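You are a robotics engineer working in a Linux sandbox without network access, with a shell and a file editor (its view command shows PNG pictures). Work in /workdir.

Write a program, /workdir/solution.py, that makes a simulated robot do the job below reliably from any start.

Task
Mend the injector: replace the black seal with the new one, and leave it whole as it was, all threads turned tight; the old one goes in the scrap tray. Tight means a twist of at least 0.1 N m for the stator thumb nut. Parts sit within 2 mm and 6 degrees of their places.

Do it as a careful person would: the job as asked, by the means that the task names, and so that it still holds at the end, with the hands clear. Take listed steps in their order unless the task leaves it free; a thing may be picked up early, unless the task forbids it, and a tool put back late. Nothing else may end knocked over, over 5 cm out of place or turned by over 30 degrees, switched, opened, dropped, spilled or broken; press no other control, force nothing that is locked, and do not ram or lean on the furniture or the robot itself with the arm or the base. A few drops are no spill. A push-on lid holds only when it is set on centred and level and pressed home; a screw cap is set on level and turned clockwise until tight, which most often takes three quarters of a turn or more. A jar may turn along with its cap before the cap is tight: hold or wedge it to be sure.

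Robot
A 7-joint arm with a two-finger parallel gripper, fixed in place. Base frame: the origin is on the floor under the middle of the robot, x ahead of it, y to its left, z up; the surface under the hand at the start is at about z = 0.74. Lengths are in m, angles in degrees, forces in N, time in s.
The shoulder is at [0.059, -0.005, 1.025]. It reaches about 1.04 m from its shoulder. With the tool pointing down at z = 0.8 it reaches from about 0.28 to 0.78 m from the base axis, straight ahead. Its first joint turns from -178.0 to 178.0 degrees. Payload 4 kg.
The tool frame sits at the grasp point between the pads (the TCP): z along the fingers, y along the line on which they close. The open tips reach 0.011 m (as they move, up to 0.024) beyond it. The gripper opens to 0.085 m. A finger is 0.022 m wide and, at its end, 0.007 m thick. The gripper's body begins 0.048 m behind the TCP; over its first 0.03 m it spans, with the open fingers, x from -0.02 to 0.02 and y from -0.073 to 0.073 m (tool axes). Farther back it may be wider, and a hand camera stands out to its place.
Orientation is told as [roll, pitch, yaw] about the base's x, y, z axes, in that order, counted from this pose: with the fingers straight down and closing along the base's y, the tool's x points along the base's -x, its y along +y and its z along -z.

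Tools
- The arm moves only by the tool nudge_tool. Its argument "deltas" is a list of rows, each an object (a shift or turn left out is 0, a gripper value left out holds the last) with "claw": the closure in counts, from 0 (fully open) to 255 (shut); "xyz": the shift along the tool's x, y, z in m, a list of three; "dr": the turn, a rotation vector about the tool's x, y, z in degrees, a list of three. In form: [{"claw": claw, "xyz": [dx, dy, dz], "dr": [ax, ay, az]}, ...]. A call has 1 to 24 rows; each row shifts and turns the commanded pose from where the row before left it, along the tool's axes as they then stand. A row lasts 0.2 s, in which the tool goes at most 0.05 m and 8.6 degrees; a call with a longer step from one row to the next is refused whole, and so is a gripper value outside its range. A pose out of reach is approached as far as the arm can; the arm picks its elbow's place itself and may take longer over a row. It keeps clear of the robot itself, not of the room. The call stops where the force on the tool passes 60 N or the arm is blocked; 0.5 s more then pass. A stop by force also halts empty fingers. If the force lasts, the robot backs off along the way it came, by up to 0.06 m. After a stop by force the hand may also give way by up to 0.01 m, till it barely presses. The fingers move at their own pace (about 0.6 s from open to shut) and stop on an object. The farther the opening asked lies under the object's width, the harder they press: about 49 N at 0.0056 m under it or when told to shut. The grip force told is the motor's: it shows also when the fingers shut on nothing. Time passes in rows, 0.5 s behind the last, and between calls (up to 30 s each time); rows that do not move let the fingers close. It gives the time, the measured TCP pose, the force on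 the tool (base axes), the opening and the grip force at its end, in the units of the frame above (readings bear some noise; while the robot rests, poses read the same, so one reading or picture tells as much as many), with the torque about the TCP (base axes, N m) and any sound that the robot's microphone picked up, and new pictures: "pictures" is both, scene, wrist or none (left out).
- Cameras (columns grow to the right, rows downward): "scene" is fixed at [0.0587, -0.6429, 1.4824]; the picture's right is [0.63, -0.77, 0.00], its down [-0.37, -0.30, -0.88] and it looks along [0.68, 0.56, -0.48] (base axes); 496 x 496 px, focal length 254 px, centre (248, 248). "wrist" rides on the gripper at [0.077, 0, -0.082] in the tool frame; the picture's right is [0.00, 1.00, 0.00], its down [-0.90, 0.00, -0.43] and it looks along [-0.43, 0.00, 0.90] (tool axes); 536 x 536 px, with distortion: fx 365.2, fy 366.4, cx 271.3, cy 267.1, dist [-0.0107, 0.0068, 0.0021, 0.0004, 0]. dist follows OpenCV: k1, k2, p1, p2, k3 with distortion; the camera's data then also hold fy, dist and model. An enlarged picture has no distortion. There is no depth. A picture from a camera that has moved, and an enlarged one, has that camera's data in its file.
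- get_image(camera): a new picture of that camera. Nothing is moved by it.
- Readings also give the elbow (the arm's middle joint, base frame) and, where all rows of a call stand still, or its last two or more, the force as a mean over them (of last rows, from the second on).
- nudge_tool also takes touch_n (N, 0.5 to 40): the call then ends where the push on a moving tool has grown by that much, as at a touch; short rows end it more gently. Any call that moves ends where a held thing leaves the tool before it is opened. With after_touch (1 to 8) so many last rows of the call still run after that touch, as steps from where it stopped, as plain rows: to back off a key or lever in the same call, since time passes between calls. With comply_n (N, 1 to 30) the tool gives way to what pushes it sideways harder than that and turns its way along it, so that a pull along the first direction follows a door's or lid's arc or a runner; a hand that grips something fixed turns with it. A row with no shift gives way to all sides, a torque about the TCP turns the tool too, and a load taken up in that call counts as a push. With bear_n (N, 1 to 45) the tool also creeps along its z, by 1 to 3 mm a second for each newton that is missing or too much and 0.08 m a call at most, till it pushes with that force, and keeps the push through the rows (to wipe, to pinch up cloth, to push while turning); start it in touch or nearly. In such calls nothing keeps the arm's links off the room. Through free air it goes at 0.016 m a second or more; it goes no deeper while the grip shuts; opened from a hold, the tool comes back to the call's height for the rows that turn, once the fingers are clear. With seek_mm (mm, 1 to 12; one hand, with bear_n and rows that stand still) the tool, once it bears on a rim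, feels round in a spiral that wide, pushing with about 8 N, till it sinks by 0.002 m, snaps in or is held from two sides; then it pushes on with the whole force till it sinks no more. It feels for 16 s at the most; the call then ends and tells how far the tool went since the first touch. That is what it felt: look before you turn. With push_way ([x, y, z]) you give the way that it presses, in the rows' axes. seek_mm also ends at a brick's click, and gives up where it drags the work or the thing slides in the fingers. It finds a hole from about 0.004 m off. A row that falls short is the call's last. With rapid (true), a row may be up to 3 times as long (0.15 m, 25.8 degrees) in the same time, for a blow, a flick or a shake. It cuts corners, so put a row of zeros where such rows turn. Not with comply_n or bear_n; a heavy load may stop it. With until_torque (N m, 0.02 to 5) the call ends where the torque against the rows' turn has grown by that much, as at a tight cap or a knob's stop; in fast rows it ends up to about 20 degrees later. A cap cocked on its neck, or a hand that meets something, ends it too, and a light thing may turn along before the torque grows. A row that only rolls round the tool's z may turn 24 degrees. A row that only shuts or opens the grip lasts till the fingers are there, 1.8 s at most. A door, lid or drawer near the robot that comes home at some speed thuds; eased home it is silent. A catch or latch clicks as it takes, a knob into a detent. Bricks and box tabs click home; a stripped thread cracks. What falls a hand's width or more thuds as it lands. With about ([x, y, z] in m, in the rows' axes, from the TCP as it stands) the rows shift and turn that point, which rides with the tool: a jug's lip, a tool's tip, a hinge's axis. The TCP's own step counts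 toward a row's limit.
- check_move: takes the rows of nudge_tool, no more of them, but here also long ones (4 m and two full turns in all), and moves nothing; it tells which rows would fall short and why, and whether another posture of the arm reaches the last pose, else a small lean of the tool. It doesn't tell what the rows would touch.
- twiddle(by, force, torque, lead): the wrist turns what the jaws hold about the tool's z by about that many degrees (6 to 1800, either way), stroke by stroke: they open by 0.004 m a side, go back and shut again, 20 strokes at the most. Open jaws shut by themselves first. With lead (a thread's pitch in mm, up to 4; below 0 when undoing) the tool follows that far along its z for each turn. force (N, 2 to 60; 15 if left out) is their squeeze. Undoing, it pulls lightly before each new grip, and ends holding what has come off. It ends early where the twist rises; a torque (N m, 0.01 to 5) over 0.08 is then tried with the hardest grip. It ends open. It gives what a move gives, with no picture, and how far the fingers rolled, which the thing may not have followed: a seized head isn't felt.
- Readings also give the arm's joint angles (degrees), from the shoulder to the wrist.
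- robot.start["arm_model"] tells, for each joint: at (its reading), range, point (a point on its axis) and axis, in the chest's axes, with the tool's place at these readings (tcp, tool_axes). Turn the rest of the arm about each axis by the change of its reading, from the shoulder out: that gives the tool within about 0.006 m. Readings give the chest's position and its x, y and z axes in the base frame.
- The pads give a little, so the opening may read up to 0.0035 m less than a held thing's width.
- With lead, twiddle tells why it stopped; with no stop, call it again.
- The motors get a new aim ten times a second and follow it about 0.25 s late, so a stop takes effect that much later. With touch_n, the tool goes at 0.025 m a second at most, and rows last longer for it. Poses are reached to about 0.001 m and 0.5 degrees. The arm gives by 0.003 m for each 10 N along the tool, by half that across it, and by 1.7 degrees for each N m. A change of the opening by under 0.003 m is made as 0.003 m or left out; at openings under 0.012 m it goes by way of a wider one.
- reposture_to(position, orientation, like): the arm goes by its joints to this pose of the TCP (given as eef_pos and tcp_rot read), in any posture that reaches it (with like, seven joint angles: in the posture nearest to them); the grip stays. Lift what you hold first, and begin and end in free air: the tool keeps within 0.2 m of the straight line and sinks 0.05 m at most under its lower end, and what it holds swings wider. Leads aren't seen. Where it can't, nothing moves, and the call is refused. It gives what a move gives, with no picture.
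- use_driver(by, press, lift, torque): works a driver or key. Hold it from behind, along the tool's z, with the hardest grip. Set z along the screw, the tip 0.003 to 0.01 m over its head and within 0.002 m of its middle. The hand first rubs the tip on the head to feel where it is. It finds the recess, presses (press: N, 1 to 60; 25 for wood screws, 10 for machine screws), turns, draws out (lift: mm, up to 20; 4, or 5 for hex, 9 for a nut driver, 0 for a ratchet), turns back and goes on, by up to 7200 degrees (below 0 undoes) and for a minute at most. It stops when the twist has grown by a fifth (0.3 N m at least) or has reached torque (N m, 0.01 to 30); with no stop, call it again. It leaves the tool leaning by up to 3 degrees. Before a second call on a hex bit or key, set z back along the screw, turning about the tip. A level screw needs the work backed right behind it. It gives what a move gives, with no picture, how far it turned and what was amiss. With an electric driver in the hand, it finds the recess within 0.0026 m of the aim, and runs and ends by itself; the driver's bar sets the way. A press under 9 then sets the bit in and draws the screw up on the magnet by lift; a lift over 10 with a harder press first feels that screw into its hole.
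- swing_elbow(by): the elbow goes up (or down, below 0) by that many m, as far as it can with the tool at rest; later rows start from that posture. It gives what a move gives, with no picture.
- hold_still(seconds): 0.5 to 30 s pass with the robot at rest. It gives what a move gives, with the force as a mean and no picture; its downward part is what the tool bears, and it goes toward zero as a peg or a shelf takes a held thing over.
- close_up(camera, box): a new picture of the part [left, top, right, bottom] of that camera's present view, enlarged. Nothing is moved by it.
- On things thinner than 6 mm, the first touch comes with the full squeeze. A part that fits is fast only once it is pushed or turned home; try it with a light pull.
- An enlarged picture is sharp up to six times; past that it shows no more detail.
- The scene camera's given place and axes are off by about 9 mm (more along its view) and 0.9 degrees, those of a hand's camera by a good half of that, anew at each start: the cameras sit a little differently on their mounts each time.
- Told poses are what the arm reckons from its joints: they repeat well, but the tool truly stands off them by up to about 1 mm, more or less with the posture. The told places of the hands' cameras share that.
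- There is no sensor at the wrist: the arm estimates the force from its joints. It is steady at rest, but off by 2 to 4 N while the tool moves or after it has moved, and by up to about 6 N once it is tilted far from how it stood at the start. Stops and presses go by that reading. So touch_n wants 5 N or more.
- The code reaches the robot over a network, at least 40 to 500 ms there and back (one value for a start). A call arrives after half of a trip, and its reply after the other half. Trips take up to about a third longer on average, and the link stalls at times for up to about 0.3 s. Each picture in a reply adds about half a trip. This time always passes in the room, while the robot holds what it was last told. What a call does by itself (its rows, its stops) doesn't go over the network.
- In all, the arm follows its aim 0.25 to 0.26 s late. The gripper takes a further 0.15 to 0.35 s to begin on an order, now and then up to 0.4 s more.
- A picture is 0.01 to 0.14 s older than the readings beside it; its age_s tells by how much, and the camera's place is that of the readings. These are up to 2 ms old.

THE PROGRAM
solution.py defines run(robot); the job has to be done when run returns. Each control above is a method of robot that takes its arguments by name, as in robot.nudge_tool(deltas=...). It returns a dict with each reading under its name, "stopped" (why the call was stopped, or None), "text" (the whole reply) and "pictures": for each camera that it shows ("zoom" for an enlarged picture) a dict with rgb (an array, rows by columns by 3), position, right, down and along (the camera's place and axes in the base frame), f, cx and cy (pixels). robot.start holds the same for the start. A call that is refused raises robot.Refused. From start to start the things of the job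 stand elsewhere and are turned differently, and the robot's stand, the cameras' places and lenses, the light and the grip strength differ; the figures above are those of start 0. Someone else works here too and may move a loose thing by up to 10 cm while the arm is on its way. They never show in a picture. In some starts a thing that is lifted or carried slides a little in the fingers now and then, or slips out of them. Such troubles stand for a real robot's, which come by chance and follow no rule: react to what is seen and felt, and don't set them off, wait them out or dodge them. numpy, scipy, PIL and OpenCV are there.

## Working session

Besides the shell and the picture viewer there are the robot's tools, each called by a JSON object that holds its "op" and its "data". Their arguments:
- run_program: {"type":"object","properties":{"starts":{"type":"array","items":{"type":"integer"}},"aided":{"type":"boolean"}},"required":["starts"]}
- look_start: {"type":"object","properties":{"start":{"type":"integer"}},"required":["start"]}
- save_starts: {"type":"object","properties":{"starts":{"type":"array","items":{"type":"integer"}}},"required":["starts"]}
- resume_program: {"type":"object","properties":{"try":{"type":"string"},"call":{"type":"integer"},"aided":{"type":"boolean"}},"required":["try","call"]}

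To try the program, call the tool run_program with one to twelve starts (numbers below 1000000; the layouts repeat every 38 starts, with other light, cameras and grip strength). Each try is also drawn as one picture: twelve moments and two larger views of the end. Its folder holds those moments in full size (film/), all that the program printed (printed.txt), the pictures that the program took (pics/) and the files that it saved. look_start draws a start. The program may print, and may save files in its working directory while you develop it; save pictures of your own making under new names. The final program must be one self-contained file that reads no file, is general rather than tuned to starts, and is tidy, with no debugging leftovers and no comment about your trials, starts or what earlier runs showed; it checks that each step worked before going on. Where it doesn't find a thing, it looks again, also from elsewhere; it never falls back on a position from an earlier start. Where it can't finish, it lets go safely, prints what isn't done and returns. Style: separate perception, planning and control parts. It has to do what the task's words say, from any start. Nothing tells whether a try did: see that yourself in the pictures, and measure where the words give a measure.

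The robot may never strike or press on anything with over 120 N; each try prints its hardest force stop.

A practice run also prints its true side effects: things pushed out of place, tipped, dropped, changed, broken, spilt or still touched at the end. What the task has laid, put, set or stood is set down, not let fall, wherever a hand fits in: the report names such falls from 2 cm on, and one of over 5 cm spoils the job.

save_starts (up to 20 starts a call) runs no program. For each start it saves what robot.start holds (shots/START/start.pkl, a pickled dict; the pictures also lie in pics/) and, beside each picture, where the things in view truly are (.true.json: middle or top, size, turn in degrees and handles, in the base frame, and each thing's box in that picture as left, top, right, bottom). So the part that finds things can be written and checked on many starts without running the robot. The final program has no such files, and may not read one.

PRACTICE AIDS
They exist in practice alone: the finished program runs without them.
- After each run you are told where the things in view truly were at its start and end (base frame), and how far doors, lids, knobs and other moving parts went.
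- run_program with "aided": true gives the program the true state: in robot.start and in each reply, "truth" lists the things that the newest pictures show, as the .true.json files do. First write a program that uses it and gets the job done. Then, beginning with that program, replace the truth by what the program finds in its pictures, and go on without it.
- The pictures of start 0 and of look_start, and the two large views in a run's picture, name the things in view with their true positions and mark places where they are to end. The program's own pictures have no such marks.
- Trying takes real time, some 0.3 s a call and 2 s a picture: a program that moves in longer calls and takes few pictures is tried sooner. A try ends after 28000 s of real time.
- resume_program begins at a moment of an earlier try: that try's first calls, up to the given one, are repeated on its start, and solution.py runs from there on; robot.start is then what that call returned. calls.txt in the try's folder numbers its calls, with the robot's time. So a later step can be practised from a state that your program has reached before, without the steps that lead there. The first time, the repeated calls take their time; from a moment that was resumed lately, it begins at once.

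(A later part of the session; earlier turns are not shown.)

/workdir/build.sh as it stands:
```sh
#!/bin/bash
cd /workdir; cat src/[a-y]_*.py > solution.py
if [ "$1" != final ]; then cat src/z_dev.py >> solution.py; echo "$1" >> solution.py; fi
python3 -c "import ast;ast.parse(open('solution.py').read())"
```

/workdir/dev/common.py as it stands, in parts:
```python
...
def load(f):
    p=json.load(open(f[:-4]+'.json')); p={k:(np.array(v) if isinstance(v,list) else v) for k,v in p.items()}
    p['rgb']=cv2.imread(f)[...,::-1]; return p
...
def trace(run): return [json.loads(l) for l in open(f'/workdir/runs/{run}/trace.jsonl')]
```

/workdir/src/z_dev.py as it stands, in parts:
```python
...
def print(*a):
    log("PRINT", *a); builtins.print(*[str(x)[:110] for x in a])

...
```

{"op": "run_program", "data": {"starts": [100,101,102,103,104,105,106,107,108,109,110,111]}}

```text
start 100: the program ran to its end; ended at 1049 s after 381 calls; force stops 0; side effects: none; picture: runs/020_start100/film.png
truly, at the start (base frame, m): valve stand middle [0.574, 0.408, 0.791], turned -5.0 degrees; new seal middle [0.31, 0.632, 0.759], turned -63.0 degrees; stator ring middle [0.574, 0.408, 0.811], turned -5.0 degrees; stator head middle [0.574, 0.408, 0.827], turned -5.0 degrees; stator thumb nut middle [0.553, 0.41, 0.846], turned -5.0 degrees; scrap top [0.411, 0.504, 0.744], turned -56.0 degrees; scrap tray middle [0.411, 0.504, 0.754], turned -56.0 degrees
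truly, at the end (base frame, m): valve stand middle [0.574, 0.408, 0.791], turned -5.0 degrees; stator ring middle [0.574, 0.409, 0.811], turned -6.0 degrees; stator head middle [0.574, 0.409, 0.827], turned -4.0 degrees; stator thumb nut middle [0.553, 0.41, 0.846], turned -153.0 degrees; stator thumb nut middle [0.595, 0.407, 0.846], turned -153.0 degrees; black seal middle [0.411, 0.507, 0.748], turned 55.0 degrees; scrap top [0.412, 0.506, 0.744], turned -56.0 degrees; scrap tray middle [0.412, 0.506, 0.754], turned -56.0 degrees
Trouble: a part slipped from the fingers
The injector is mended.

start 101: the program ran to its end; ended at 1612 s after 843 calls; force stops 0; side effects: wj stator ring on the floor; picture: runs/020_start101/film.png
truly, at the start (base frame, m): valve stand middle [0.663, 0.354, 0.791], turned 12.0 degrees; new seal middle [0.337, 0.519, 0.759], turned -34.0 degrees; stator ring middle [0.663, 0.354, 0.811], turned 12.0 degrees; stator head middle [0.663, 0.354, 0.827], turned 12.0 degrees; stator thumb nut middle [0.643, 0.349, 0.846], turned 12.0 degrees; scrap top [0.516, 0.433, 0.744], turned -107.0 degrees
truly, at the end (base frame, m): valve stand middle [0.663, 0.354, 0.791], turned 12.0 degrees; stator ring middle [0.295, 0.057, 0.009], turned 43.0 degrees; stator head middle [0.689, 0.143, 0.75], turned -6.0 degrees; black seal middle [0.515, 0.438, 0.748], turned 44.0 degrees; scrap top [0.518, 0.434, 0.744], turned -107.0 degrees
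Trouble: the new seal did not go on
Trouble: a part slipped from the fingers
Trouble: a part slipped from the fingers
Trouble: the stator ring is not to be seen
Trouble: the stator ring is not to be seen
Trouble: the stator ring is not to be seen
Trouble: the stator ring is not to be seen
Not done: put on the stator ring; put on the stator head; screw on a thumb nut; screw on a thumb nut; try the first thumb nut again

start 102: the program ran to its end; ended at 900 s after 420 calls; force stops 0; side effects: none; picture: runs/020_start102/film.png
truly, at the start (base frame, m): valve stand middle [0.294, 0.53, 0.791], turned -81.0 degrees; new seal middle [-0.143, 0.491, 0.759], turned -8.0 degrees; stator ring middle [0.294, 0.53, 0.811], turned -81.0 degrees; stator head middle [0.294, 0.53, 0.827], turned -81.0 degrees; stator thumb nut middle [0.291, 0.551, 0.846], turned -81.0 degrees; stator thumb nut middle [0.297, 0.51, 0.846], turned -81.0 degrees; scrap top [-0.002, 0.556, 0.744], turned 142.0 degrees
truly, at the end (base frame, m): valve stand middle [0.294, 0.53, 0.791], turned -81.0 degrees; stator ring middle [0.294, 0.531, 0.811], turned -81.0 degrees; stator head middle [0.293, 0.531, 0.827], turned -80.0 degrees; stator thumb nut middle [0.291, 0.551, 0.846], turned 98.0 degrees; stator thumb nut middle [0.297, 0.51, 0.846], turned 101.0 degrees; black seal middle [-0.013, 0.556, 0.748], turned -83.0 degrees; scrap top [-0.002, 0.557, 0.744], turned 142.0 degrees; scrap tray middle [-0.002, 0.557, 0.754], turned 142.0 degrees
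Trouble: the thumb nut is not where it was
The injector is mended.

start 103: the program ran to its end; ended at 1227 s after 617 calls; force stops 0; side effects: none; picture: runs/020_start103/film.png
truly, at the start (base frame, m): valve stand middle [0.443, 0.28, 0.791], turned -39.0 degrees; new seal middle [0.233, 0.53, 0.759], turned -57.0 degrees; stator ring middle [0.443, 0.28, 0.811], turned -39.0 degrees; stator head middle [0.443, 0.28, 0.827], turned -39.0 degrees; stator thumb nut middle [0.427, 0.293, 0.846], turned -39.0 degrees; stator thumb nut middle [0.46, 0.267, 0.846], turned -39.0 degrees; scrap top [0.398, 0.455, 0.744], turned 147.0 degrees; scrap tray middle [0.398, 0.455, 0.754], turned 147.0 degrees
truly, at the end (base frame, m): valve stand middle [0.443, 0.279, 0.791], turned -39.0 degrees; stator ring middle [0.444, 0.279, 0.811], turned -38.0 degrees; stator head middle [0.443, 0.28, 0.827], turned 140.0 degrees; stator thumb nut middle [0.427, 0.293, 0.846], turned -152.0 degrees; stator thumb nut middle [0.459, 0.266, 0.846], turned 161.0 degrees; black seal middle [0.396, 0.45, 0.748], turned 53.0 degrees; scrap top [0.398, 0.455, 0.744], turned 147.0 degrees; scrap tray middle [0.398, 0.455, 0.754], turned 147.0 degrees; seal board middle [0.233, 0.53, 0.747], turned -57.0 degrees
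Trouble: a part slipped from the fingers
Trouble: a part slipped from the fingers
Trouble: a part slipped from the fingers
Trouble: a part slipped from the fingers
Trouble: a part slipped from the fingers
Trouble: the fingers missed the thumb nut
The injector is mended.

start 104: the program ran to its end; ended at 929 s after 418 calls; force stops 0; side effects: none; picture: runs/020_start104/film.png
truly, at the start (base frame, m): valve stand middle [0.569, 0.331, 0.791], turned -15.0 degrees; new seal middle [0.335, 0.592, 0.759], turned -34.0 degrees; stator ring middle [0.569, 0.331, 0.811], turned -15.0 degrees; stator head middle [0.569, 0.331, 0.827], turned -15.0 degrees; scrap top [0.47, 0.523, 0.744], turned 149.0 degrees
truly, at the end (base frame, m): valve stand middle [0.569, 0.331, 0.791], turned -15.0 degrees; stator ring middle [0.569, 0.331, 0.811], turned -14.0 degrees; stator head middle [0.569, 0.331, 0.827], turned -15.0 degrees; stator thumb nut middle [0.549, 0.336, 0.846], turned -160.0 degrees; stator thumb nut middle [0.589, 0.326, 0.846], turned -161.0 degrees; black seal middle [0.468, 0.525, 0.748], turned 52.0 degrees; scrap top [0.47, 0.523, 0.744], turned 149.0 degrees; scrap tray middle [0.47, 0.523, 0.754], turned 149.0 degrees
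The injector is mended.

start 105: the program ran to its end; ended at 916 s after 388 calls; force stops 0; side effects: none; picture: runs/020_start105/film.png
truly, at the start (base frame, m): valve stand middle [0.554, 0.353, 0.791], turned -73.0 degrees; new seal middle [0.288, 0.515, 0.759], turned -28.0 degrees; stator ring middle [0.554, 0.353, 0.811], turned -73.0 degrees; stator head middle [0.554, 0.353, 0.827], turned -73.0 degrees; stator thumb nut middle [0.548, 0.373, 0.846], turned -73.0 degrees; stator thumb nut middle [0.56, 0.333, 0.846], turned -73.0 degrees; scrap top [0.429, 0.459, 0.744], turned -156.0 degrees; seal board middle [0.288, 0.515, 0.747], turned -28.0 degrees; scrap tray middle [0.429, 0.459, 0.754], turned -156.0 degrees
truly, at the end (base frame, m): valve stand middle [0.554, 0.353, 0.791], turned -73.0 degrees; stator ring middle [0.554, 0.353, 0.811], turned -72.0 degrees; stator head middle [0.554, 0.353, 0.827], turned -72.0 degrees; stator thumb nut middle [0.548, 0.373, 0.846], turned 117.0 degrees; stator thumb nut middle [0.56, 0.333, 0.846], turned 119.0 degrees; black seal middle [0.428, 0.46, 0.748], turned -128.0 degrees; scrap top [0.429, 0.46, 0.744], turned -156.0 degrees; scrap tray middle [0.429, 0.46, 0.754], turned -156.0 degrees; seal board middle [0.288, 0.515, 0.747], turned -28.0 degrees
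The injector is mended.

start 106: the program ran to its end; ended at 978 s after 465 calls; force stops 0; side effects: none; picture: runs/020_start106/film.png
truly, at the start (base frame, m): valve stand middle [0.547, 0.409, 0.791], turned -74.0 degrees; new seal middle [0.397, 0.669, 0.759], turned -34.0 degrees; stator ring middle [0.547, 0.409, 0.811], turned -74.0 degrees; stator head middle [0.547, 0.409, 0.827], turned -74.0 degrees; stator thumb nut middle [0.541, 0.429, 0.846], turned -74.0 degrees; scrap top [0.497, 0.577, 0.744], turned -46.0 degrees
truly, at the end (base frame, m): valve stand middle [0.546, 0.408, 0.791], turned -74.0 degrees; stator ring middle [0.546, 0.409, 0.811], turned -73.0 degrees; stator head middle [0.547, 0.409, 0.827], turned -74.0 degrees; stator thumb nut middle [0.541, 0.429, 0.846], turned 108.0 degrees; stator thumb nut middle [0.552, 0.388, 0.846], turned 117.0 degrees; black seal middle [0.505, 0.575, 0.748], turned -128.0 degrees; scrap top [0.498, 0.578, 0.744], turned -46.0 degrees; scrap tray middle [0.498, 0.578, 0.754], turned -46.0 degrees
Trouble: the black seal sticks
Trouble: the new seal did not go on
The injector is mended.

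start 107: the program ran to its end; ended at 993 s after 430 calls; force stops 0; side effects: none; picture: runs/020_start107/film.png
truly, at the start (base frame, m): valve stand middle [0.54, 0.262, 0.791], turned -24.0 degrees; new seal middle [0.393, 0.582, 0.759], turned -50.0 degrees; stator ring middle [0.54, 0.262, 0.811], turned -24.0 degrees; stator head middle [0.54, 0.262, 0.827], turned -24.0 degrees; stator thumb nut middle [0.521, 0.271, 0.846], turned -24.0 degrees; stator thumb nut middle [0.559, 0.253, 0.846], turned -24.0 degrees; scrap top [0.461, 0.434, 0.744], turned -74.0 degrees; seal board middle [0.393, 0.582, 0.747], turned -50.0 degrees; scrap tray middle [0.461, 0.434, 0.754], turned -74.0 degrees
truly, at the end (base frame, m): valve stand middle [0.536, 0.259, 0.791], turned -21.0 degrees; stator ring middle [0.536, 0.259, 0.811], turned -20.0 degrees; stator head middle [0.536, 0.259, 0.827], turned -20.0 degrees; stator thumb nut middle [0.517, 0.266, 0.846], turned -18.0 degrees; stator thumb nut middle [0.556, 0.251, 0.846], turned 165.0 degrees; black seal middle [0.468, 0.434, 0.748], turned 47.0 degrees; scrap top [0.462, 0.436, 0.744], turned -74.0 degrees; scrap tray middle [0.462, 0.436, 0.754], turned -74.0 degrees
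Trouble: something is in the hand's way
Trouble: something is in the hand's way
Trouble: a part slipped from the fingers
The injector is mended.

start 108: the program ran to its end; ended at 44 s after 43 calls; force stops 0; side effects: none; picture: runs/020_start108/film.png
truly, at the start (base frame, m): valve stand middle [0.146, 0.459, 0.791], turned 5.0 degrees; new seal middle [-0.14, 0.511, 0.759], turned -26.0 degrees; stator ring middle [0.146, 0.459, 0.811], turned 5.0 degrees; stator head middle [0.146, 0.459, 0.827], turned 5.0 degrees; stator thumb nut middle [0.125, 0.457, 0.846], turned 5.0 degrees; stator thumb nut middle [0.167, 0.461, 0.846], turned 5.0 degrees; scrap top [0.0, 0.508, 0.744], turned -91.0 degrees; seal board middle [-0.14, 0.511, 0.747], turned -26.0 degrees; scrap tray middle [0.0, 0.508, 0.754], turned -91.0 degrees
truly, at the end (base frame, m): valve stand middle [0.146, 0.459, 0.791], turned 5.0 degrees; new seal middle [-0.14, 0.511, 0.759], turned -26.0 degrees; stator ring middle [0.146, 0.459, 0.811], turned 5.0 degrees; stator head middle [0.146, 0.459, 0.827], turned 5.0 degrees; stator thumb nut middle [0.125, 0.457, 0.846], turned 5.0 degrees; stator thumb nut middle [0.167, 0.461, 0.846], turned 5.0 degrees; scrap top [0.0, 0.508, 0.744], turned -91.0 degrees; seal board middle [-0.14, 0.511, 0.747], turned -26.0 degrees; scrap tray middle [0.0, 0.508, 0.754], turned -91.0 degrees
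Trouble: the arm does not get to its place
Trouble: the arm does not get to its place
Trouble: the arm does not get to its place
Trouble: the arm does not get to its place
Trouble: the arm does not get to its place
Trouble: the arm does not get to its place
Not done: find the valve, the tray and the new seal; take off the thumb nut; take off the thumb nut; take off the stator head; take off the stator ring; lay the black seal in the scrap tray; put on the new seal; put on the stator ring; put on the stator head; screw on a thumb nut; screw on a thumb nut; try the first thumb nut again

start 109: the program ran to its end; ended at 892 s after 382 calls; force stops 0; side effects: none; picture: runs/020_start109/film.png
truly, at the start (base frame, m): valve stand middle [0.24, 0.459, 0.791], turned 60.0 degrees; new seal middle [-0.132, 0.559, 0.759], turned 17.0 degrees; stator ring middle [0.24, 0.459, 0.811], turned 60.0 degrees; stator head middle [0.24, 0.459, 0.827], turned 60.0 degrees; stator thumb nut middle [0.229, 0.441, 0.846], turned 60.0 degrees; stator thumb nut middle [0.251, 0.477, 0.846], turned 60.0 degrees; scrap top [0.027, 0.524, 0.744], turned 36.0 degrees; scrap tray middle [0.027, 0.524, 0.754], turned 36.0 degrees; seal board middle [-0.132, 0.559, 0.747], turned 17.0 degrees
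truly, at the end (base frame, m): valve stand middle [0.241, 0.458, 0.791], turned 60.0 degrees; stator ring middle [0.241, 0.459, 0.811], turned 61.0 degrees; stator head middle [0.242, 0.458, 0.827], turned 60.0 degrees; stator thumb nut middle [0.23, 0.44, 0.846], turned -109.0 degrees; stator thumb nut middle [0.251, 0.477, 0.846], turned -98.0 degrees; black seal middle [0.026, 0.521, 0.748], turned 93.0 degrees; scrap top [0.026, 0.524, 0.744], turned 36.0 degrees; scrap tray middle [0.026, 0.524, 0.754], turned 36.0 degrees
The injector is mended.

start 110: the program ran to its end; ended at 1085 s after 436 calls; force stops 0; side effects: none; picture: runs/020_start110/film.png
truly, at the start (base frame, m): valve stand middle [0.629, 0.341, 0.791], turned -73.0 degrees; new seal middle [0.329, 0.517, 0.759], turned -36.0 degrees; stator ring middle [0.629, 0.341, 0.811], turned -73.0 degrees; stator head middle [0.629, 0.341, 0.827], turned -73.0 degrees; stator thumb nut middle [0.623, 0.361, 0.846], turned -73.0 degrees; stator thumb nut middle [0.635, 0.321, 0.846], turned -73.0 degrees; scrap top [0.454, 0.45, 0.744], turned -56.0 degrees; scrap tray middle [0.454, 0.45, 0.754], turned -56.0 degrees; seal board middle [0.329, 0.517, 0.747], turned -36.0 degrees
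truly, at the end (base frame, m): valve stand middle [0.629, 0.341, 0.791], turned -73.0 degrees; stator ring middle [0.63, 0.341, 0.811], turned -72.0 degrees; stator head middle [0.629, 0.341, 0.827], turned -72.0 degrees; stator thumb nut middle [0.623, 0.361, 0.846], turned 114.0 degrees; stator thumb nut middle [0.636, 0.321, 0.846], turned 119.0 degrees; black seal middle [0.453, 0.446, 0.748], turned -130.0 degrees; scrap top [0.455, 0.452, 0.744], turned -56.0 degrees; scrap tray middle [0.455, 0.452, 0.754], turned -56.0 degrees; seal board middle [0.329, 0.517, 0.747], turned -36.0 degrees
Trouble: the black seal sticks
Trouble: the stator head is not where it was
Trouble: the thumb nut did not catch its thread
The injector is mended.

start 111: the program ran to its end; ended at 926 s after 397 calls; force stops 0; side effects: none; picture: runs/020_start111/film.png
truly, at the start (base frame, m): valve stand middle [0.645, 0.35, 0.791], turned -108.0 degrees; new seal middle [0.37, 0.616, 0.759], turned -54.0 degrees; stator ring middle [0.645, 0.35, 0.811], turned -108.0 degrees; stator head middle [0.645, 0.35, 0.827], turned -108.0 degrees; stator thumb nut middle [0.651, 0.37, 0.846], turned -108.0 degrees; stator thumb nut middle [0.638, 0.331, 0.846], turned -108.0 degrees; scrap top [0.538, 0.483, 0.744], turned 173.0 degrees; seal board middle [0.37, 0.616, 0.747], turned -54.0 degrees; scrap tray middle [0.538, 0.483, 0.754], turned 173.0 degrees
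truly, at the end (base frame, m): valve stand middle [0.645, 0.351, 0.791], turned -108.0 degrees; stator ring middle [0.645, 0.351, 0.811], turned -109.0 degrees; stator head middle [0.645, 0.351, 0.827], turned -109.0 degrees; stator thumb nut middle [0.652, 0.37, 0.846], turned 78.0 degrees; stator thumb nut middle [0.638, 0.331, 0.846], turned 95.0 degrees; black seal middle [0.536, 0.491, 0.748], turned -134.0 degrees; scrap top [0.54, 0.485, 0.744], turned 173.0 degrees; scrap tray middle [0.54, 0.485, 0.754], turned 173.0 degrees
The injector is mended.
```

View /workdir/runs/020_start101/film.png

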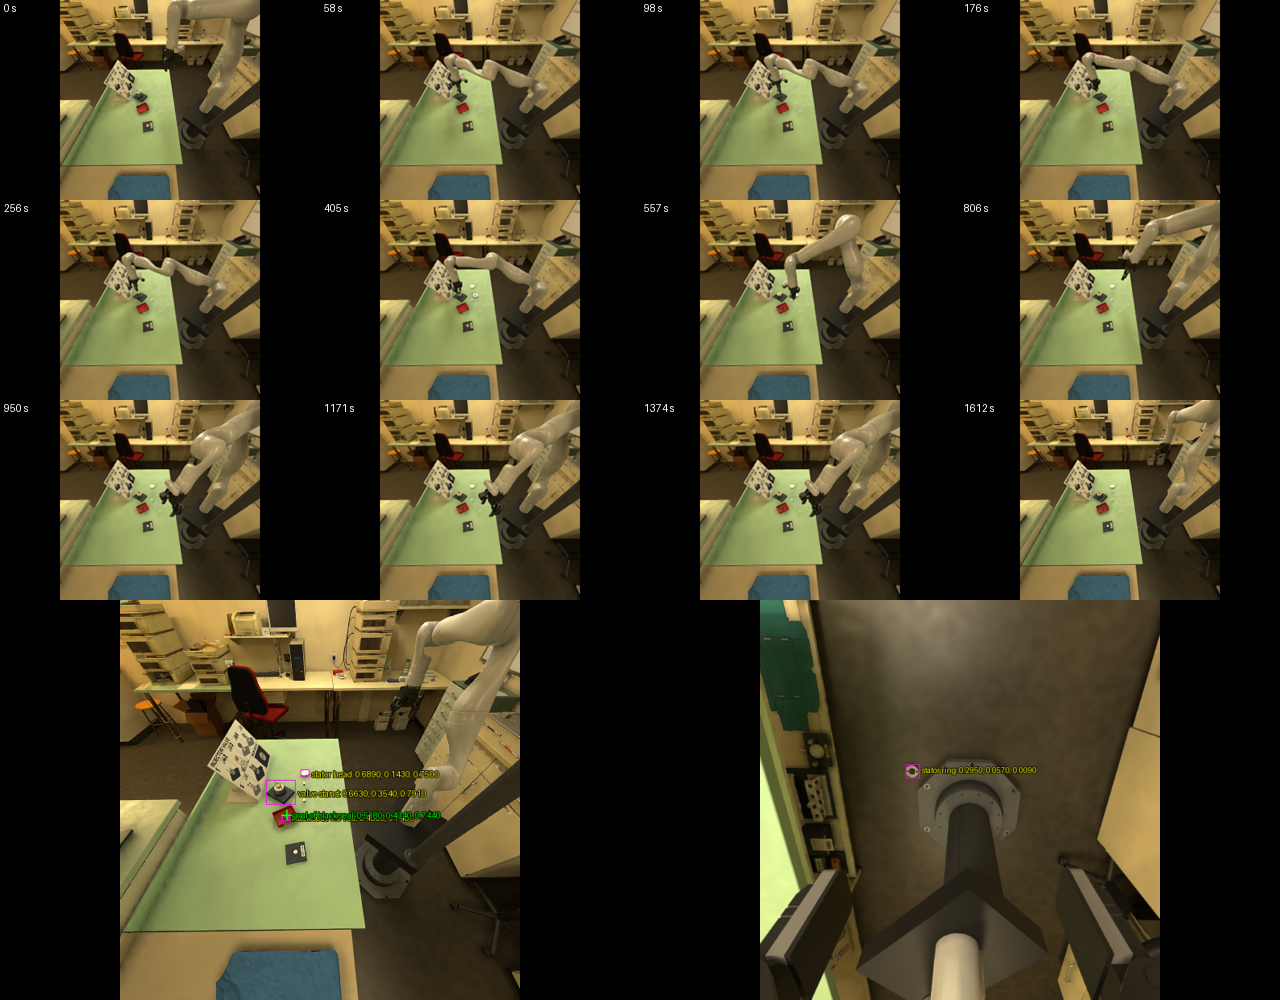

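```bash
cd /workdir && ls runs/020_start101 && head -30 runs/020_start108/calls.txt | cut -c1-260; grep -n "left the tool" runs/020_start101/calls.txt | cut -c1-200
```

```text
calls.txt
film
film.png
pics
printed.txt
solution.py
1 4.5 s nudge_tool
2 5.7 s nudge_tool
3 6.9 s nudge_tool
4 8.7 s hold_still
5 9.7 s nudge_tool
6 11.2 s nudge_tool
7 12.3 s nudge_tool
8 13.5 s nudge_tool
9 15.3 s hold_still
10 16.3 s nudge_tool
11 17.6 s nudge_tool
12 18.9 s nudge_tool
13 20.1 s nudge_tool
14 21.9 s hold_still
15 22.9 s nudge_tool
16 24.2 s nudge_tool
17 25.4 s nudge_tool
18 26.7 s nudge_tool
19 28.4 s hold_still
20 29.4 s nudge_tool
21 30.8 s nudge_tool
22 31.9 s nudge_tool
23 33.2 s nudge_tool
24 35.0 s hold_still
25 35.9 s nudge_tool
26 37.3 s nudge_tool
27 38.5 s nudge_tool
28 39.8 s nudge_tool
29 41.5 s hold_still
30 42.5 s nudge_tool
```

```bash
cd /workdir && cp solution.py old/final20.py && cp -r src old/src20 && ./build.sh "" && cat dev/lg.sh dev/ctx.sh dev/f.sh dev/sh.py
```

```text
#!/bin/bash
# compact log: lg.sh run [from-step] [max lines]
awk -v s="${2:-0}" '/=== step/{on=($7>=s)} on' /workdir/runs/$1/log.txt | grep -v "see_at .* NONE\|ground_is True\|  see_held call ok\|locate_stand see_valve ok\|RAISED\|draw_up .* True\| recover" | sed -E 's/ r[0-9]+ +/ /; s/ +/ /g; s/\[ /[/g; s/ \]/]/g; s/thumb nut/nut/; s/array//g' | cut -c1-150 | head -${3:-200}
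#!/bin/bash
# ctx.sh run before after
grep -v "see_at .* NONE\|ground_is True\|RAISED\|draw_up .* True\| recover\|see_held .* True\|=== step" /workdir/runs/$1/log.txt | grep -B${2:-4} -A${3:-4} "PRINT Trouble" | sed -E 's/ r[0-9]+ +/ /; s/ +/ /g; s/\[ /[/g; s/ \]/]/g; s/thumb nut/nut/; s/array//g' | cut -c1-150
#!/bin/bash
# f.sh run from-call to-call : compact log
grep -v "NONE\|ground_is True\|RAISED\|draw_up .* True\| recover\|see_held\|=== step\|see_valve\|sits " /workdir/runs/$1/log.txt | awk -v a=$2 -v b=$3 '{c=substr($1,2)+0} c>=a&&c<=b' | sed -E 's/ t[0-9]+ r[0-9]+ +/ /; s/ +/ /g; s/\[ /[/g; s/ \]/]/g; s/thumb nut/nut/; s/array//g; s/stator //g; s/see_loose //' | cut -c1-115
exec(open('dev/common.py').read())
ims=[];lab=[]
for a in sys.argv[1:]:
    run,ps=a.split(':')
    ns=notes(run)
    for p in ps.split(','):
        n=[n for n in ns if n['pic']==int(p)][-1]
        vw=view_of(run,n); e=[Edge(*x) for x in n['edges']]
        im=draw(vw,e,n['guess'],col=(0,0,255)); im=draw(vw,e,n['pose'],im)
        ims.append(im); lab.append('%s %s %.2f'%(run[4:],p,n['score']))
mont(ims,3,size=520,labels=lab)
```

{"op": "run_program", "data": {"starts": [101,103,106,107,108,110], "aided": true}}

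```text
start 101: the program ran to its end; ended at 1075 s after 406 calls; force stops 0; side effects: none; picture: runs/021_start101/film.png
truly, at the start (base frame, m): valve stand middle [0.663, 0.354, 0.791], turned 12.0 degrees; new seal middle [0.337, 0.519, 0.759], turned -34.0 degrees; stator ring middle [0.663, 0.354, 0.811], turned 12.0 degrees; stator head middle [0.663, 0.354, 0.827], turned 12.0 degrees; stator thumb nut middle [0.643, 0.349, 0.846], turned 12.0 degrees; scrap top [0.516, 0.433, 0.744], turned -107.0 degrees
truly, at the end (base frame, m): valve stand middle [0.663, 0.353, 0.791], turned 12.0 degrees; stator ring middle [0.663, 0.354, 0.811], turned 12.0 degrees; stator head middle [0.664, 0.353, 0.827], turned 11.0 degrees; stator thumb nut middle [0.643, 0.349, 0.846], turned -165.0 degrees; stator thumb nut middle [0.684, 0.358, 0.846], turned -95.0 degrees; black seal middle [0.511, 0.44, 0.748], turned 44.0 degrees; scrap top [0.517, 0.434, 0.744], turned -107.0 degrees; scrap tray middle [0.517, 0.434, 0.754], turned -107.0 degrees; seal board middle [0.337, 0.519, 0.747], turned -34.0 degrees
Trouble: the new seal did not go on
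The injector is mended.

start 103: the program ran to its end; ended at 875 s after 417 calls; force stops 0; side effects: none; picture: runs/021_start103/film.png
truly, at the start (base frame, m): valve stand middle [0.443, 0.28, 0.791], turned -39.0 degrees; new seal middle [0.233, 0.53, 0.759], turned -57.0 degrees; stator ring middle [0.443, 0.28, 0.811], turned -39.0 degrees; stator head middle [0.443, 0.28, 0.827], turned -39.0 degrees; stator thumb nut middle [0.427, 0.293, 0.846], turned -39.0 degrees; stator thumb nut middle [0.46, 0.267, 0.846], turned -39.0 degrees; scrap top [0.398, 0.455, 0.744], turned 147.0 degrees; scrap tray middle [0.398, 0.455, 0.754], turned 147.0 degrees
truly, at the end (base frame, m): valve stand middle [0.443, 0.279, 0.791], turned -39.0 degrees; stator ring middle [0.444, 0.279, 0.811], turned -39.0 degrees; stator head middle [0.443, 0.279, 0.827], turned -39.0 degrees; stator thumb nut middle [0.427, 0.293, 0.846], turned 162.0 degrees; stator thumb nut middle [0.46, 0.266, 0.846], turned 156.0 degrees; black seal middle [0.396, 0.452, 0.748], turned 54.0 degrees; scrap top [0.399, 0.456, 0.744], turned 147.0 degrees; scrap tray middle [0.399, 0.456, 0.754], turned 147.0 degrees; seal board middle [0.233, 0.53, 0.747], turned -57.0 degrees
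The injector is mended.

start 106: the program ran to its end; ended at 883 s after 376 calls; force stops 0; side effects: none; picture: runs/021_start106/film.png
truly, at the start (base frame, m): valve stand middle [0.547, 0.409, 0.791], turned -74.0 degrees; new seal middle [0.397, 0.669, 0.759], turned -34.0 degrees; stator ring middle [0.547, 0.409, 0.811], turned -74.0 degrees; stator head middle [0.547, 0.409, 0.827], turned -74.0 degrees; stator thumb nut middle [0.541, 0.429, 0.846], turned -74.0 degrees; scrap top [0.497, 0.577, 0.744], turned -46.0 degrees
truly, at the end (base frame, m): valve stand middle [0.547, 0.409, 0.791], turned -74.0 degrees; stator ring middle [0.547, 0.409, 0.811], turned -75.0 degrees; stator head middle [0.547, 0.409, 0.827], turned -74.0 degrees; stator thumb nut middle [0.541, 0.429, 0.846], turned 121.0 degrees; stator thumb nut middle [0.552, 0.388, 0.846], turned 120.0 degrees; black seal middle [0.505, 0.574, 0.748], turned -127.0 degrees; scrap top [0.497, 0.577, 0.744], turned -46.0 degrees; scrap tray middle [0.497, 0.577, 0.754], turned -46.0 degrees
The injector is mended.

start 107: the program ran to its end; ended at 932 s after 383 calls; force stops 0; side effects: none; picture: runs/021_start107/film.png
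truly, at the start (base frame, m): valve stand middle [0.54, 0.262, 0.791], turned -24.0 degrees; new seal middle [0.393, 0.582, 0.759], turned -50.0 degrees; stator ring middle [0.54, 0.262, 0.811], turned -24.0 degrees; stator head middle [0.54, 0.262, 0.827], turned -24.0 degrees; stator thumb nut middle [0.521, 0.271, 0.846], turned -24.0 degrees; stator thumb nut middle [0.559, 0.253, 0.846], turned -24.0 degrees; scrap top [0.461, 0.434, 0.744], turned -74.0 degrees; seal board middle [0.393, 0.582, 0.747], turned -50.0 degrees; scrap tray middle [0.461, 0.434, 0.754], turned -74.0 degrees
truly, at the end (base frame, m): valve stand middle [0.54, 0.262, 0.791], turned -24.0 degrees; stator ring middle [0.54, 0.261, 0.811], turned -24.0 degrees; stator head middle [0.54, 0.261, 0.827], turned -23.0 degrees; stator thumb nut middle [0.521, 0.27, 0.846], turned 157.0 degrees; stator thumb nut middle [0.559, 0.253, 0.846], turned -179.0 degrees; black seal middle [0.467, 0.432, 0.748], turned 48.0 degrees; scrap top [0.461, 0.435, 0.744], turned -74.0 degrees; scrap tray middle [0.461, 0.435, 0.754], turned -74.0 degrees
The injector is mended.

start 108: the program ran to its end; ended at 44 s after 43 calls; force stops 0; side effects: none; picture: runs/021_start108/film.png
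truly, at the start (base frame, m): valve stand middle [0.146, 0.459, 0.791], turned 5.0 degrees; new seal middle [-0.14, 0.511, 0.759], turned -26.0 degrees; stator ring middle [0.146, 0.459, 0.811], turned 5.0 degrees; stator head middle [0.146, 0.459, 0.827], turned 5.0 degrees; stator thumb nut middle [0.125, 0.457, 0.846], turned 5.0 degrees; stator thumb nut middle [0.167, 0.461, 0.846], turned 5.0 degrees; scrap top [0.0, 0.508, 0.744], turned -91.0 degrees; seal board middle [-0.14, 0.511, 0.747], turned -26.0 degrees; scrap tray middle [0.0, 0.508, 0.754], turned -91.0 degrees
truly, at the end (base frame, m): valve stand middle [0.146, 0.459, 0.791], turned 5.0 degrees; new seal middle [-0.14, 0.511, 0.759], turned -26.0 degrees; stator ring middle [0.146, 0.459, 0.811], turned 5.0 degrees; stator head middle [0.146, 0.459, 0.827], turned 5.0 degrees; stator thumb nut middle [0.125, 0.457, 0.846], turned 5.0 degrees; stator thumb nut middle [0.167, 0.461, 0.846], turned 5.0 degrees; scrap top [0.0, 0.508, 0.744], turned -91.0 degrees; seal board middle [-0.14, 0.511, 0.747], turned -26.0 degrees; scrap tray middle [0.0, 0.508, 0.754], turned -91.0 degrees
Trouble: the arm does not get to its place
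Trouble: the arm does not get to its place
Trouble: the arm does not get to its place
Trouble: the arm does not get to its place
Trouble: the arm does not get to its place
Trouble: the arm does not get to its place
Not done: find the valve, the tray and the new seal; take off the thumb nut; take off the thumb nut; take off

start 110: the program ran to its end; ended at 926 s after 422 calls; force stops 0; side effects: none; picture: runs/021_start110/film.png
truly, at the start (base frame, m): valve stand middle [0.629, 0.341, 0.791], turned -73.0 degrees; new seal middle [0.329, 0.517, 0.759], turned -36.0 degrees; stator ring middle [0.629, 0.341, 0.811], turned -73.0 degrees; stator head middle [0.629, 0.341, 0.827], turned -73.0 degrees; stator thumb nut middle [0.623, 0.361, 0.846], turned -73.0 degrees; stator thumb nut middle [0.635, 0.321, 0.846], turned -73.0 degrees; scrap top [0.454, 0.45, 0.744], turned -56.0 degrees; scrap tray middle [0.454, 0.45, 0.754], turned -56.0 degrees; seal board middle [0.329, 0.517, 0.747], turned -36.0 degrees
truly, at the end (base frame, m): valve stand middle [0.629, 0.341, 0.791], turned -73.0 degrees; stator ring middle [0.629, 0.341, 0.811], turned -72.0 degrees; stator head middle [0.629, 0.341, 0.827], turned -72.0 degrees; stator thumb nut middle [0.623, 0.361, 0.846], turned 111.0 degrees; stator thumb nut middle [0.635, 0.321, 0.846], turned 122.0 degrees; black seal middle [0.454, 0.447, 0.748], turned -130.0 degrees; scrap top [0.455, 0.451, 0.744], turned -56.0 degrees; scrap tray middle [0.455, 0.451, 0.754], turned -56.0 degrees; seal board middle [0.329, 0.517, 0.747], turned -36.0 degrees
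The injector is mended.
```

```bash
cd /workdir && python3 - <<'E'
exec(open('dev/common.py').read())
st=pickle.load(open('runs/021_start108/state0.pkl','rb'))['start']
print({k:st[k] for k in ('eef_pos','tcp_rot','joint angles')})
for r in trace('021_start108')[:4]:
    print(r['n'],r['call'],r['by'][:4],r['eef_pos'],r['tcp_rot'],r['joint angles'],[(k,v) for k,v in r.items() if k.startswith('out of')], r['stopped'])
E
head -5 runs/021_start108/log.txt; for s in 0 32 ; do python3 - <<E
import pickle
st=pickle.load(open('/workdir/shots/$s/start.pkl','rb')); print({k:st[k] for k in ('eef_pos','tcp_rot','joint angles')})
E
done; dev/lg.sh 021_start101 6 30
```

```text
{'eef_pos': [-0.1942, 0.3228, 1.0588], 'tcp_rot': [0.1, 0.1, 0.0], 'joint angles': [81.5, 33.3, -79.0, 86.2, 32.7, 87.1, 19.7]}
1 nudge_tool ['send', 'move', 'untwist', 'survey'] [-0.1977, 0.3275, 1.0798] [0.2, 25.1, -52.4] [66.5, 45.4, -116.3, 106.6, 61.5, 83.0, -59.4] [] None
2 nudge_tool ['send', 'move', 'travel', 'overlook'] [-0.1895, 0.331, 1.0797] [0.2, 25.1, -53.2] [65.0, 45.5, -116.7, 106.9, 61.4, 83.1, -59.3] [('out of reach, approached as far as the arm can', "row 1 (row 1: the arm would meet the robot's body; short by 0.018 m and 2.0 degrees)")] None
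3 nudge_tool ['send', 'move', 'untwist', 'travel'] [-0.1913, 0.3322, 1.0797] [-0.3, 24.9, -54.0] [65.2, 45.5, -116.3, 106.5, 61.3, 82.9, -59.6] [] None
4 hold_still ['rest', 'recover', 'attempt', 'run'] [-0.1911, 0.3322, 1.0796] [-0.3, 24.9, -54.0] [65.2, 45.5, -116.4, 106.5, 61.3, 82.9, -59.6] [] None
c0 p1 t0 r0 === step 0 find the valve, the tray and the new seal
c3 p1 t7 r12    find_slab [] RAISED Trouble('the arm does not get to its place')
c3 p1 t7 r12 PRINT Trouble: the arm does not get to its place
c5 p1 t10 r15    recover 
c5 p1 t10 r15 === step 0 find the valve, the tray and the new seal
{'eef_pos': [0.4161, -0.1939, 1.1083], 'tcp_rot': [0.2, 0.0, -0.2], 'joint angles': [-11.9, 12.7, 22.1, 81.2, -4.9, 87.1, -146.4]}
{'eef_pos': [0.3788, 0.3037, 1.0124], 'tcp_rot': [0.2, 0.1, -0.1], 'joint angles': [39.0, 19.9, -6.1, 88.6, 2.0, 71.6, 134.6]}
c164 p28 t424 === step 6 put on the new seal
c166 p29 t427 see_loose see_closely NONE 0.53 [0.14 0.18 0.96 1.] d [2.91 -4.19 15.9] yaw -1.4 tilt 0.0
c166 p29 t427 see_loose see_closely ok 0.9 [1. 1. 0.96 1.] d [2.91 -4.18 15.81] yaw -11.3 tilt 0.0
c166 p29 t427 find new seal [336.98 519.08 755.81] tilt 0 az 0
c169 p30 t433 see_loose pick_up NONE 0.51 [0.14 0.14 1. 1.] d [-0.29 -0.41 15.86] yaw 9.3 tilt 0.0
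c169 p30 t433 see_loose pick_up ok 0.89 [1. 1. 1. 1.] d [-0.3 -0.42 15.87] yaw -0.0 tilt 0.0
c178 p31 t445 see_held draw_up ok 0.66 [0.84 1. 0.72 0.97] d [0.31 0.08 -0.15] yaw 0.1 tilt 0.2
c178 p31 t445 see_held new seal True held [-0.04 0.15 20.89] lean 0.2
c178 p31 t445 pick_up new seal held [-0.04 0.15 20.89] lean 0.2
c180 p32 t449 see_valve [663.75 353.9 802.24] 11.81
c183 p33 t454 see_held insert ok 0.63 [1. 0.95 0.68 0.68] d [0.09 -0.07 3.76] yaw -0.4 tilt 0.2
c183 p33 t454 see_held new seal False held [0.03 0.04 17.13] lean 0.1
c183 p33 t454 insert new seal False held [0.03 0.04 17.13] lean 0.1 miss [0.17 0.46 14.23]
c190 p35 t468 see_held set_down ok 0.67 [1. 0.75 0.7 0.97] d [0.09 -0.01 -0.13] yaw -0.1 tilt 0.0
c190 p35 t468 see_held new seal False held [0.04 -0.04 17.26] lean 0.1
c196 p35 t478 set_down new seal [451.8 326.33 740.] tilt 0 az 0
c196 p35 t478 PRINT Trouble: the new seal did not go on
c198 p35 t485 === step 6 put on the new seal
c200 p36 t486 see_loose see_closely NONE 0.51 [0.14 0.18 1. 0.89] d [1.28 0.38 0.89] yaw -9.6 tilt 0.0
c200 p36 t486 see_loose see_closely ok 0.9 [1. 1. 1. 0.88] d [1.28 0.39 0.87] yaw 0.3 tilt 0.0
c200 p36 t486 find new seal [450.99 327.38 740.87] tilt 0 az 0
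c203 p37 t493 see_loose pick_up NONE 0.49 [0.14 0.14 1. 0.95] d [-0.29 -0.25 0.76] yaw 9.6 tilt 0.0
c203 p37 t493 see_loose pick_up ok 0.89 [1. 1. 1. 0.95] d [-0.29 -0.27 0.79] yaw 0.0 tilt 0.0
c215 p38 t508 see_held draw_up ok 0.67 [1. 0.78 0.74 1.] d [-0.51 0.17 -0.27] yaw -0.1 tilt 0.1
c215 p38 t508 see_held new seal True held [0.07 0.19 24.48] lean 0.2
c215 p38 t508 pick_up new seal held [0.07 0.19 24.48] lean 0.2
c217 p39 t510 see_valve [663.49 354.05 802.24] 11.8
c220 p40 t515 see_held insert ok 0.69 [1. 0.82 0.74 0.82] d [0.1 -0.19 -0.03] yaw 0.0 tilt 0.1
c220 p40 t515 see_held new seal True held [0.26 0.09 24.52] lean 0.3
c224 p40 t520 insert new seal True held [0.26 0.09 24.52] lean 0.3 miss [0.27 0.08 0.44]
```

```bash
cd /workdir && python3 - <<'E'
import pickle,glob,numpy as np
for s in range(38):
    st=pickle.load(open(f'/workdir/shots/{s}/start.pkl','rb')); print(s,np.round(st['eef_pos'],2),np.round(st['tcp_rot']).astype(int),np.round(st['joint angles']).astype(int))
E
```

```text
0 [ 0.42 -0.19  1.11] [0 0 0] [ -12   13   22   81   -5   87 -146]
1 [0.26 0.38 1.07] [0 0 0] [ 60  16  -3  82   1  81 117]
2 [0.42 0.14 1.08] [0 0 0] [-21  18 -56  88  15  82 144]
3 [0.51 0.13 1.1 ] [0 0 0] [ -9  28 -44  68  19  92 149]
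4 [0.01 0.46 1.02] [0 0 0] [95 22 -1 83  0 75 84]
5 [0.16 0.34 1.11] [0 0 0] [ 73   6   0  89   0  85 106]
6 [0.12 0.44 1.05] [0 0 0] [79 20 -4 82  1 78 97]
7 [0.27 0.42 1.05] [0 0 0] [ 66  22   4  78  -1  80 118]
8 [0.14 0.44 1.05] [0 0 0] [76 19 -5 82  2 79 99]
9 [0.22 0.4  1.08] [0 0 0] [ 66  17  -2  80   1  83 112]
10 [ 0.46 -0.05  1.09] [0 0 0] [121 -43  78  87  43 101 142]
11 [ 0.52 -0.04  1.03] [0 0 0] [-46  50 -90  81  50  96 143]
12 [ 0.46 -0.13  1.11] [0 0 0] [   6   15   33   79   -8   88 -154]
13 [ 0.51 -0.2   1.05] [0 0 0] [  -3   27   35   75  -15   83 -144]
14 [ 0.48 -0.16  1.06] [0 0 0] [   9   23   46   82  -16   82 -144]
15 [ 0.43 -0.15  1.1 ] [0 0 0] [   4   12   35   85   -7   85 -149]
16 [0.44 0.15 1.09] [0 0 0] [-22  24 -65  82  21  87 138]
17 [ 0.48 -0.17  1.06] [0 0 0] [   9   22   46   81  -16   83 -143]
18 [ 0.47 -0.07  1.09] [0 0 0] [  13   16   32   82   -8   85 -162]
19 [0.14 0.44 1.06] [0 0 0] [77 19 -4 81  1 80 99]
20 [0.18 0.33 1.11] [0 0 0] [ 69   5   0  90   0  85 111]
21 [0.46 0.29 1.06] [0 0 0] [ 30  26  -9  70   4  85 141]
22 [0.32 0.33 1.03] [0 0 0] [ 51  16  -1  90   0  74 128]
23 [ 0.51 -0.18  1.04] [0 0 0] [  -1   27   35   76  -15   82 -145]
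24 [0.45 0.06 1.02] [0 0 0] [-34  25 -62  93  23  76 148]
25 [0.18 0.33 1.11] [0 0 0] [ 69   5   0  89   0  86 111]
26 [0.11 0.36 1.1 ] [0 0 0] [82  7  0 90  0 83 99]
27 [0.45 0.08 1.03] [0 0 0] [-31  26 -64  93  24  77 144]
28 [0.33 0.37 1.04] [0 0 0] [ 51  21  -4  82   2  77 124]
29 [ 0.48 -0.01  1.06] [0 0 0] [128 -42  85  87  42  95 140]
30 [0.45 0.07 1.05] [0 0 0] [-34  25 -65  89  22  81 147]
31 [ 0.48 -0.11  1.03] [0 0 0] [  19   23   49   89  -18   76 -148]
32 [0.38 0.3  1.01] [0 0 0] [ 39  20  -6  89   2  72 135]
33 [0.35 0.3  1.06] [0 0 0] [ 46  15  -1  86   0  79 133]
34 [0.13 0.35 1.11] [0 0 0] [ 78   6  -1  88   0  85 101]
35 [0.13 0.35 1.1 ] [0 0 0] [ 78   6   0  90   0  84 102]
36 [0.26 0.38 1.08] [0 0 0] [ 60  16  -2  82   1  82 118]
37 [0.27 0.42 1.02] [0 0 0] [ 62  24  -2  82   1  75 116]
```

```bash
cd /workdir && ls shots | sort -n | tr '\n' ' '; ./build.sh "
def run(robot):
    arm = Arm(robot)
    here = azimuth(origin(arm.pose) - SHOULDER)
    for az, r, z, pitch, like in [(here, .42, 1.08, 25, 1), (here, .42, 1.08, 25, 0), (here, .5, 1.08, 0, 1), (here - 20, .42, 1.08, 25, 1), (here - 40, .42, 1.08, 25, 1), (here - 60, .42, 1.08, 25, 1)]:
        target = tool_pose(at_height(SHOULDER + r * heading(az), z), az + 180, pitch)
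        try:
            rep = robot.reposture_to(position=origin(target).tolist(), orientation=tool_angles(target).tolist(), **({'like': [az, 15, 0, 85, 0, 55, 0]} if like else {}))
            builtins.print(az, r, pitch, like, rep['joint angles'])
        except robot.Refused as e:
            builtins.print(az, r, pitch, like, e)
    builtins.print(robot.swing_elbow(by=0.3)['joint angles'])
"
```

```text
0 1 2 3 4 5 6 7 8 9 10 11 12 13 14 15 16 17 18 19 20 21 22 23 24 25 26 27 28 29 30 31 32 33 34 35 36 37 
```

{"op": "run_program", "data": {"starts": [108], "aided": true}}

```text
start 108: the program ran to its end; ended at 8 s after 7 calls; force stops 0; side effects: none; picture: runs/022_start108/film.png
truly, at the start (base frame, m): valve stand middle [0.146, 0.459, 0.791], turned 5.0 degrees; new seal middle [-0.14, 0.511, 0.759], turned -26.0 degrees; stator ring middle [0.146, 0.459, 0.811], turned 5.0 degrees; stator head middle [0.146, 0.459, 0.827], turned 5.0 degrees; stator thumb nut middle [0.125, 0.457, 0.846], turned 5.0 degrees; stator thumb nut middle [0.167, 0.461, 0.846], turned 5.0 degrees; scrap top [0.0, 0.508, 0.744], turned -91.0 degrees; seal board middle [-0.14, 0.511, 0.747], turned -26.0 degrees; scrap tray middle [0.0, 0.508, 0.754], turned -91.0 degrees
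truly, at the end (base frame, m): valve stand middle [0.146, 0.459, 0.791], turned 5.0 degrees; new seal middle [-0.14, 0.511, 0.759], turned -26.0 degrees; stator ring middle [0.146, 0.459, 0.811], turned 5.0 degrees; stator head middle [0.146, 0.459, 0.827], turned 5.0 degrees; stator thumb nut middle [0.125, 0.457, 0.846], turned 5.0 degrees; stator thumb nut middle [0.167, 0.461, 0.846], turned 5.0 degrees; scrap top [0.0, 0.508, 0.744], turned -91.0 degrees; scrap tray middle [0.0, 0.508, 0.754], turned -91.0 degrees
127.68329476389349 0.42 25 1 it found no way there; nothing moved
127.68329476389349 0.42 25 0 it found no way there; nothing moved
127.68329476389349 0.5 0 1 it found no way there; nothing moved
107.68329476389349 0.42 25 1 it found no way there; nothing moved
87.68329476389349 0.42 25 1 [63.9, -2.0, -22.6, 107.3, -1.4, 49.7, 1.5]
67.68329476389349 0.42 25 1 [53.1, -2.2, -13.1, 107.7, -1.6, 49.5, 2.2]
[53.2, -2.2, -13.2, 107.7, -1.4, 49.5, 2.0]
```

View /workdir/runs/022_start108/film.png

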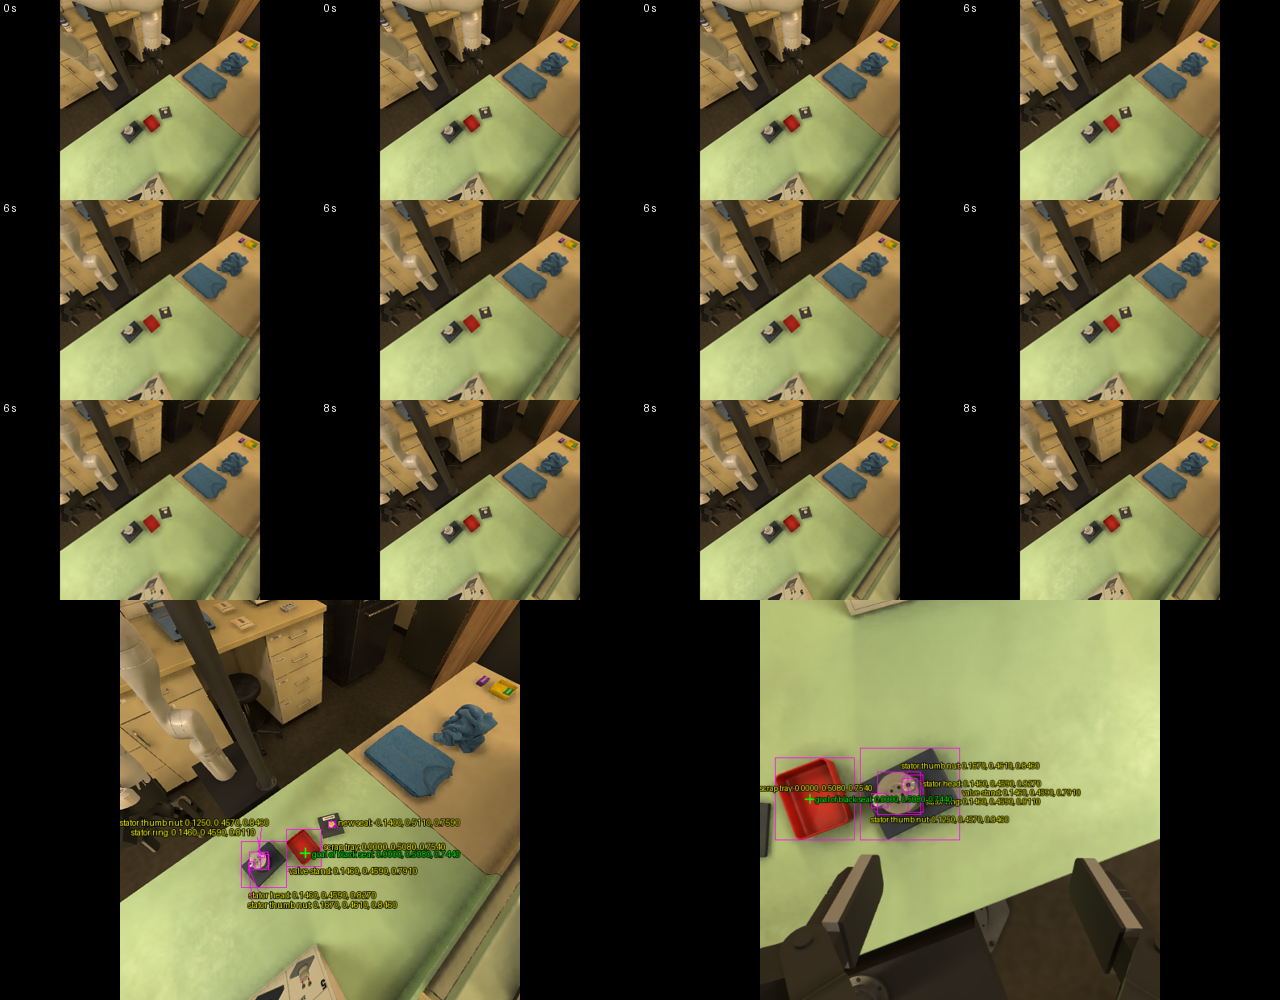

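{"op": "save_starts", "data": {"starts": [100,101,102,103,104,105,106,107,108,109,110,111]}}

```text
shots/100: start.pkl, pics/000_scene.true.json, pics/000_wrist.true.json
shots/101: start.pkl, pics/000_scene.true.json, pics/000_wrist.true.json
shots/102: start.pkl, pics/000_scene.true.json, pics/000_wrist.true.json
shots/103: start.pkl, pics/000_scene.true.json, pics/000_wrist.true.json
shots/104: start.pkl, pics/000_scene.true.json, pics/000_wrist.true.json
shots/105: start.pkl, pics/000_scene.true.json, pics/000_wrist.true.json
shots/106: start.pkl, pics/000_scene.true.json, pics/000_wrist.true.json
shots/107: start.pkl, pics/000_scene.true.json, pics/000_wrist.true.json
shots/108: start.pkl, pics/000_scene.true.json, pics/000_wrist.true.json
shots/109: start.pkl, pics/000_scene.true.json, pics/000_wrist.true.json
shots/110: start.pkl, pics/000_scene.true.json, pics/000_wrist.true.json
shots/111: start.pkl, pics/000_scene.true.json, pics/000_wrist.true.json
```

{"op": "save_starts", "data": {"starts": [500,501,502,503,504,505,506,507,508,509,510,511,512,513,514,515,516,517,518,519]}}

```text
shots/500: start.pkl, pics/000_scene.true.json, pics/000_wrist.true.json
shots/501: start.pkl, pics/000_scene.true.json, pics/000_wrist.true.json
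shots/502: start.pkl, pics/000_scene.true.json, pics/000_wrist.true.json
shots/503: start.pkl, pics/000_scene.true.json, pics/000_wrist.true.json
shots/504: start.pkl, pics/000_scene.true.json, pics/000_wrist.true.json
shots/505: start.pkl, pics/000_scene.true.json, pics/000_wrist.true.json
shots/506: start.pkl, pics/000_scene.true.json, pics/000_wrist.true.json
shots/507: start.pkl, pics/000_scene.true.json, pics/000_wrist.true.json
shots/508: start.pkl, pics/000_scene.true.json, pics/000_wrist.true.json
shots/509: start.pkl, pics/000_scene.true.json, pics/000_wrist.true.json
shots/510: start.pkl, pics/000_scene.true.json, pics/000_wrist.true.json
shots/511: start.pkl, pics/000_scene.true.json, pics/000_wrist.true.json
shots/512: start.pkl, pics/000_scene.true.json, pics/000_wrist.true.json
shots/513: start.pkl, pics/000_scene.true.json, pics/000_wrist.true.json
shots/514: start.pkl, pics/000_scene.true.json, pics/000_wrist.true.json
shots/515: start.pkl, pics/000_scene.true.json, pics/000_wrist.true.json
shots/516: start.pkl, pics/000_scene.true.json, pics/000_wrist.true.json
shots/517: start.pkl, pics/000_scene.true.json, pics/000_wrist.true.json
shots/518: start.pkl, pics/000_scene.true.json, pics/000_wrist.true.json
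shots/519: start.pkl, pics/000_scene.true.json, pics/000_wrist.true.json
```

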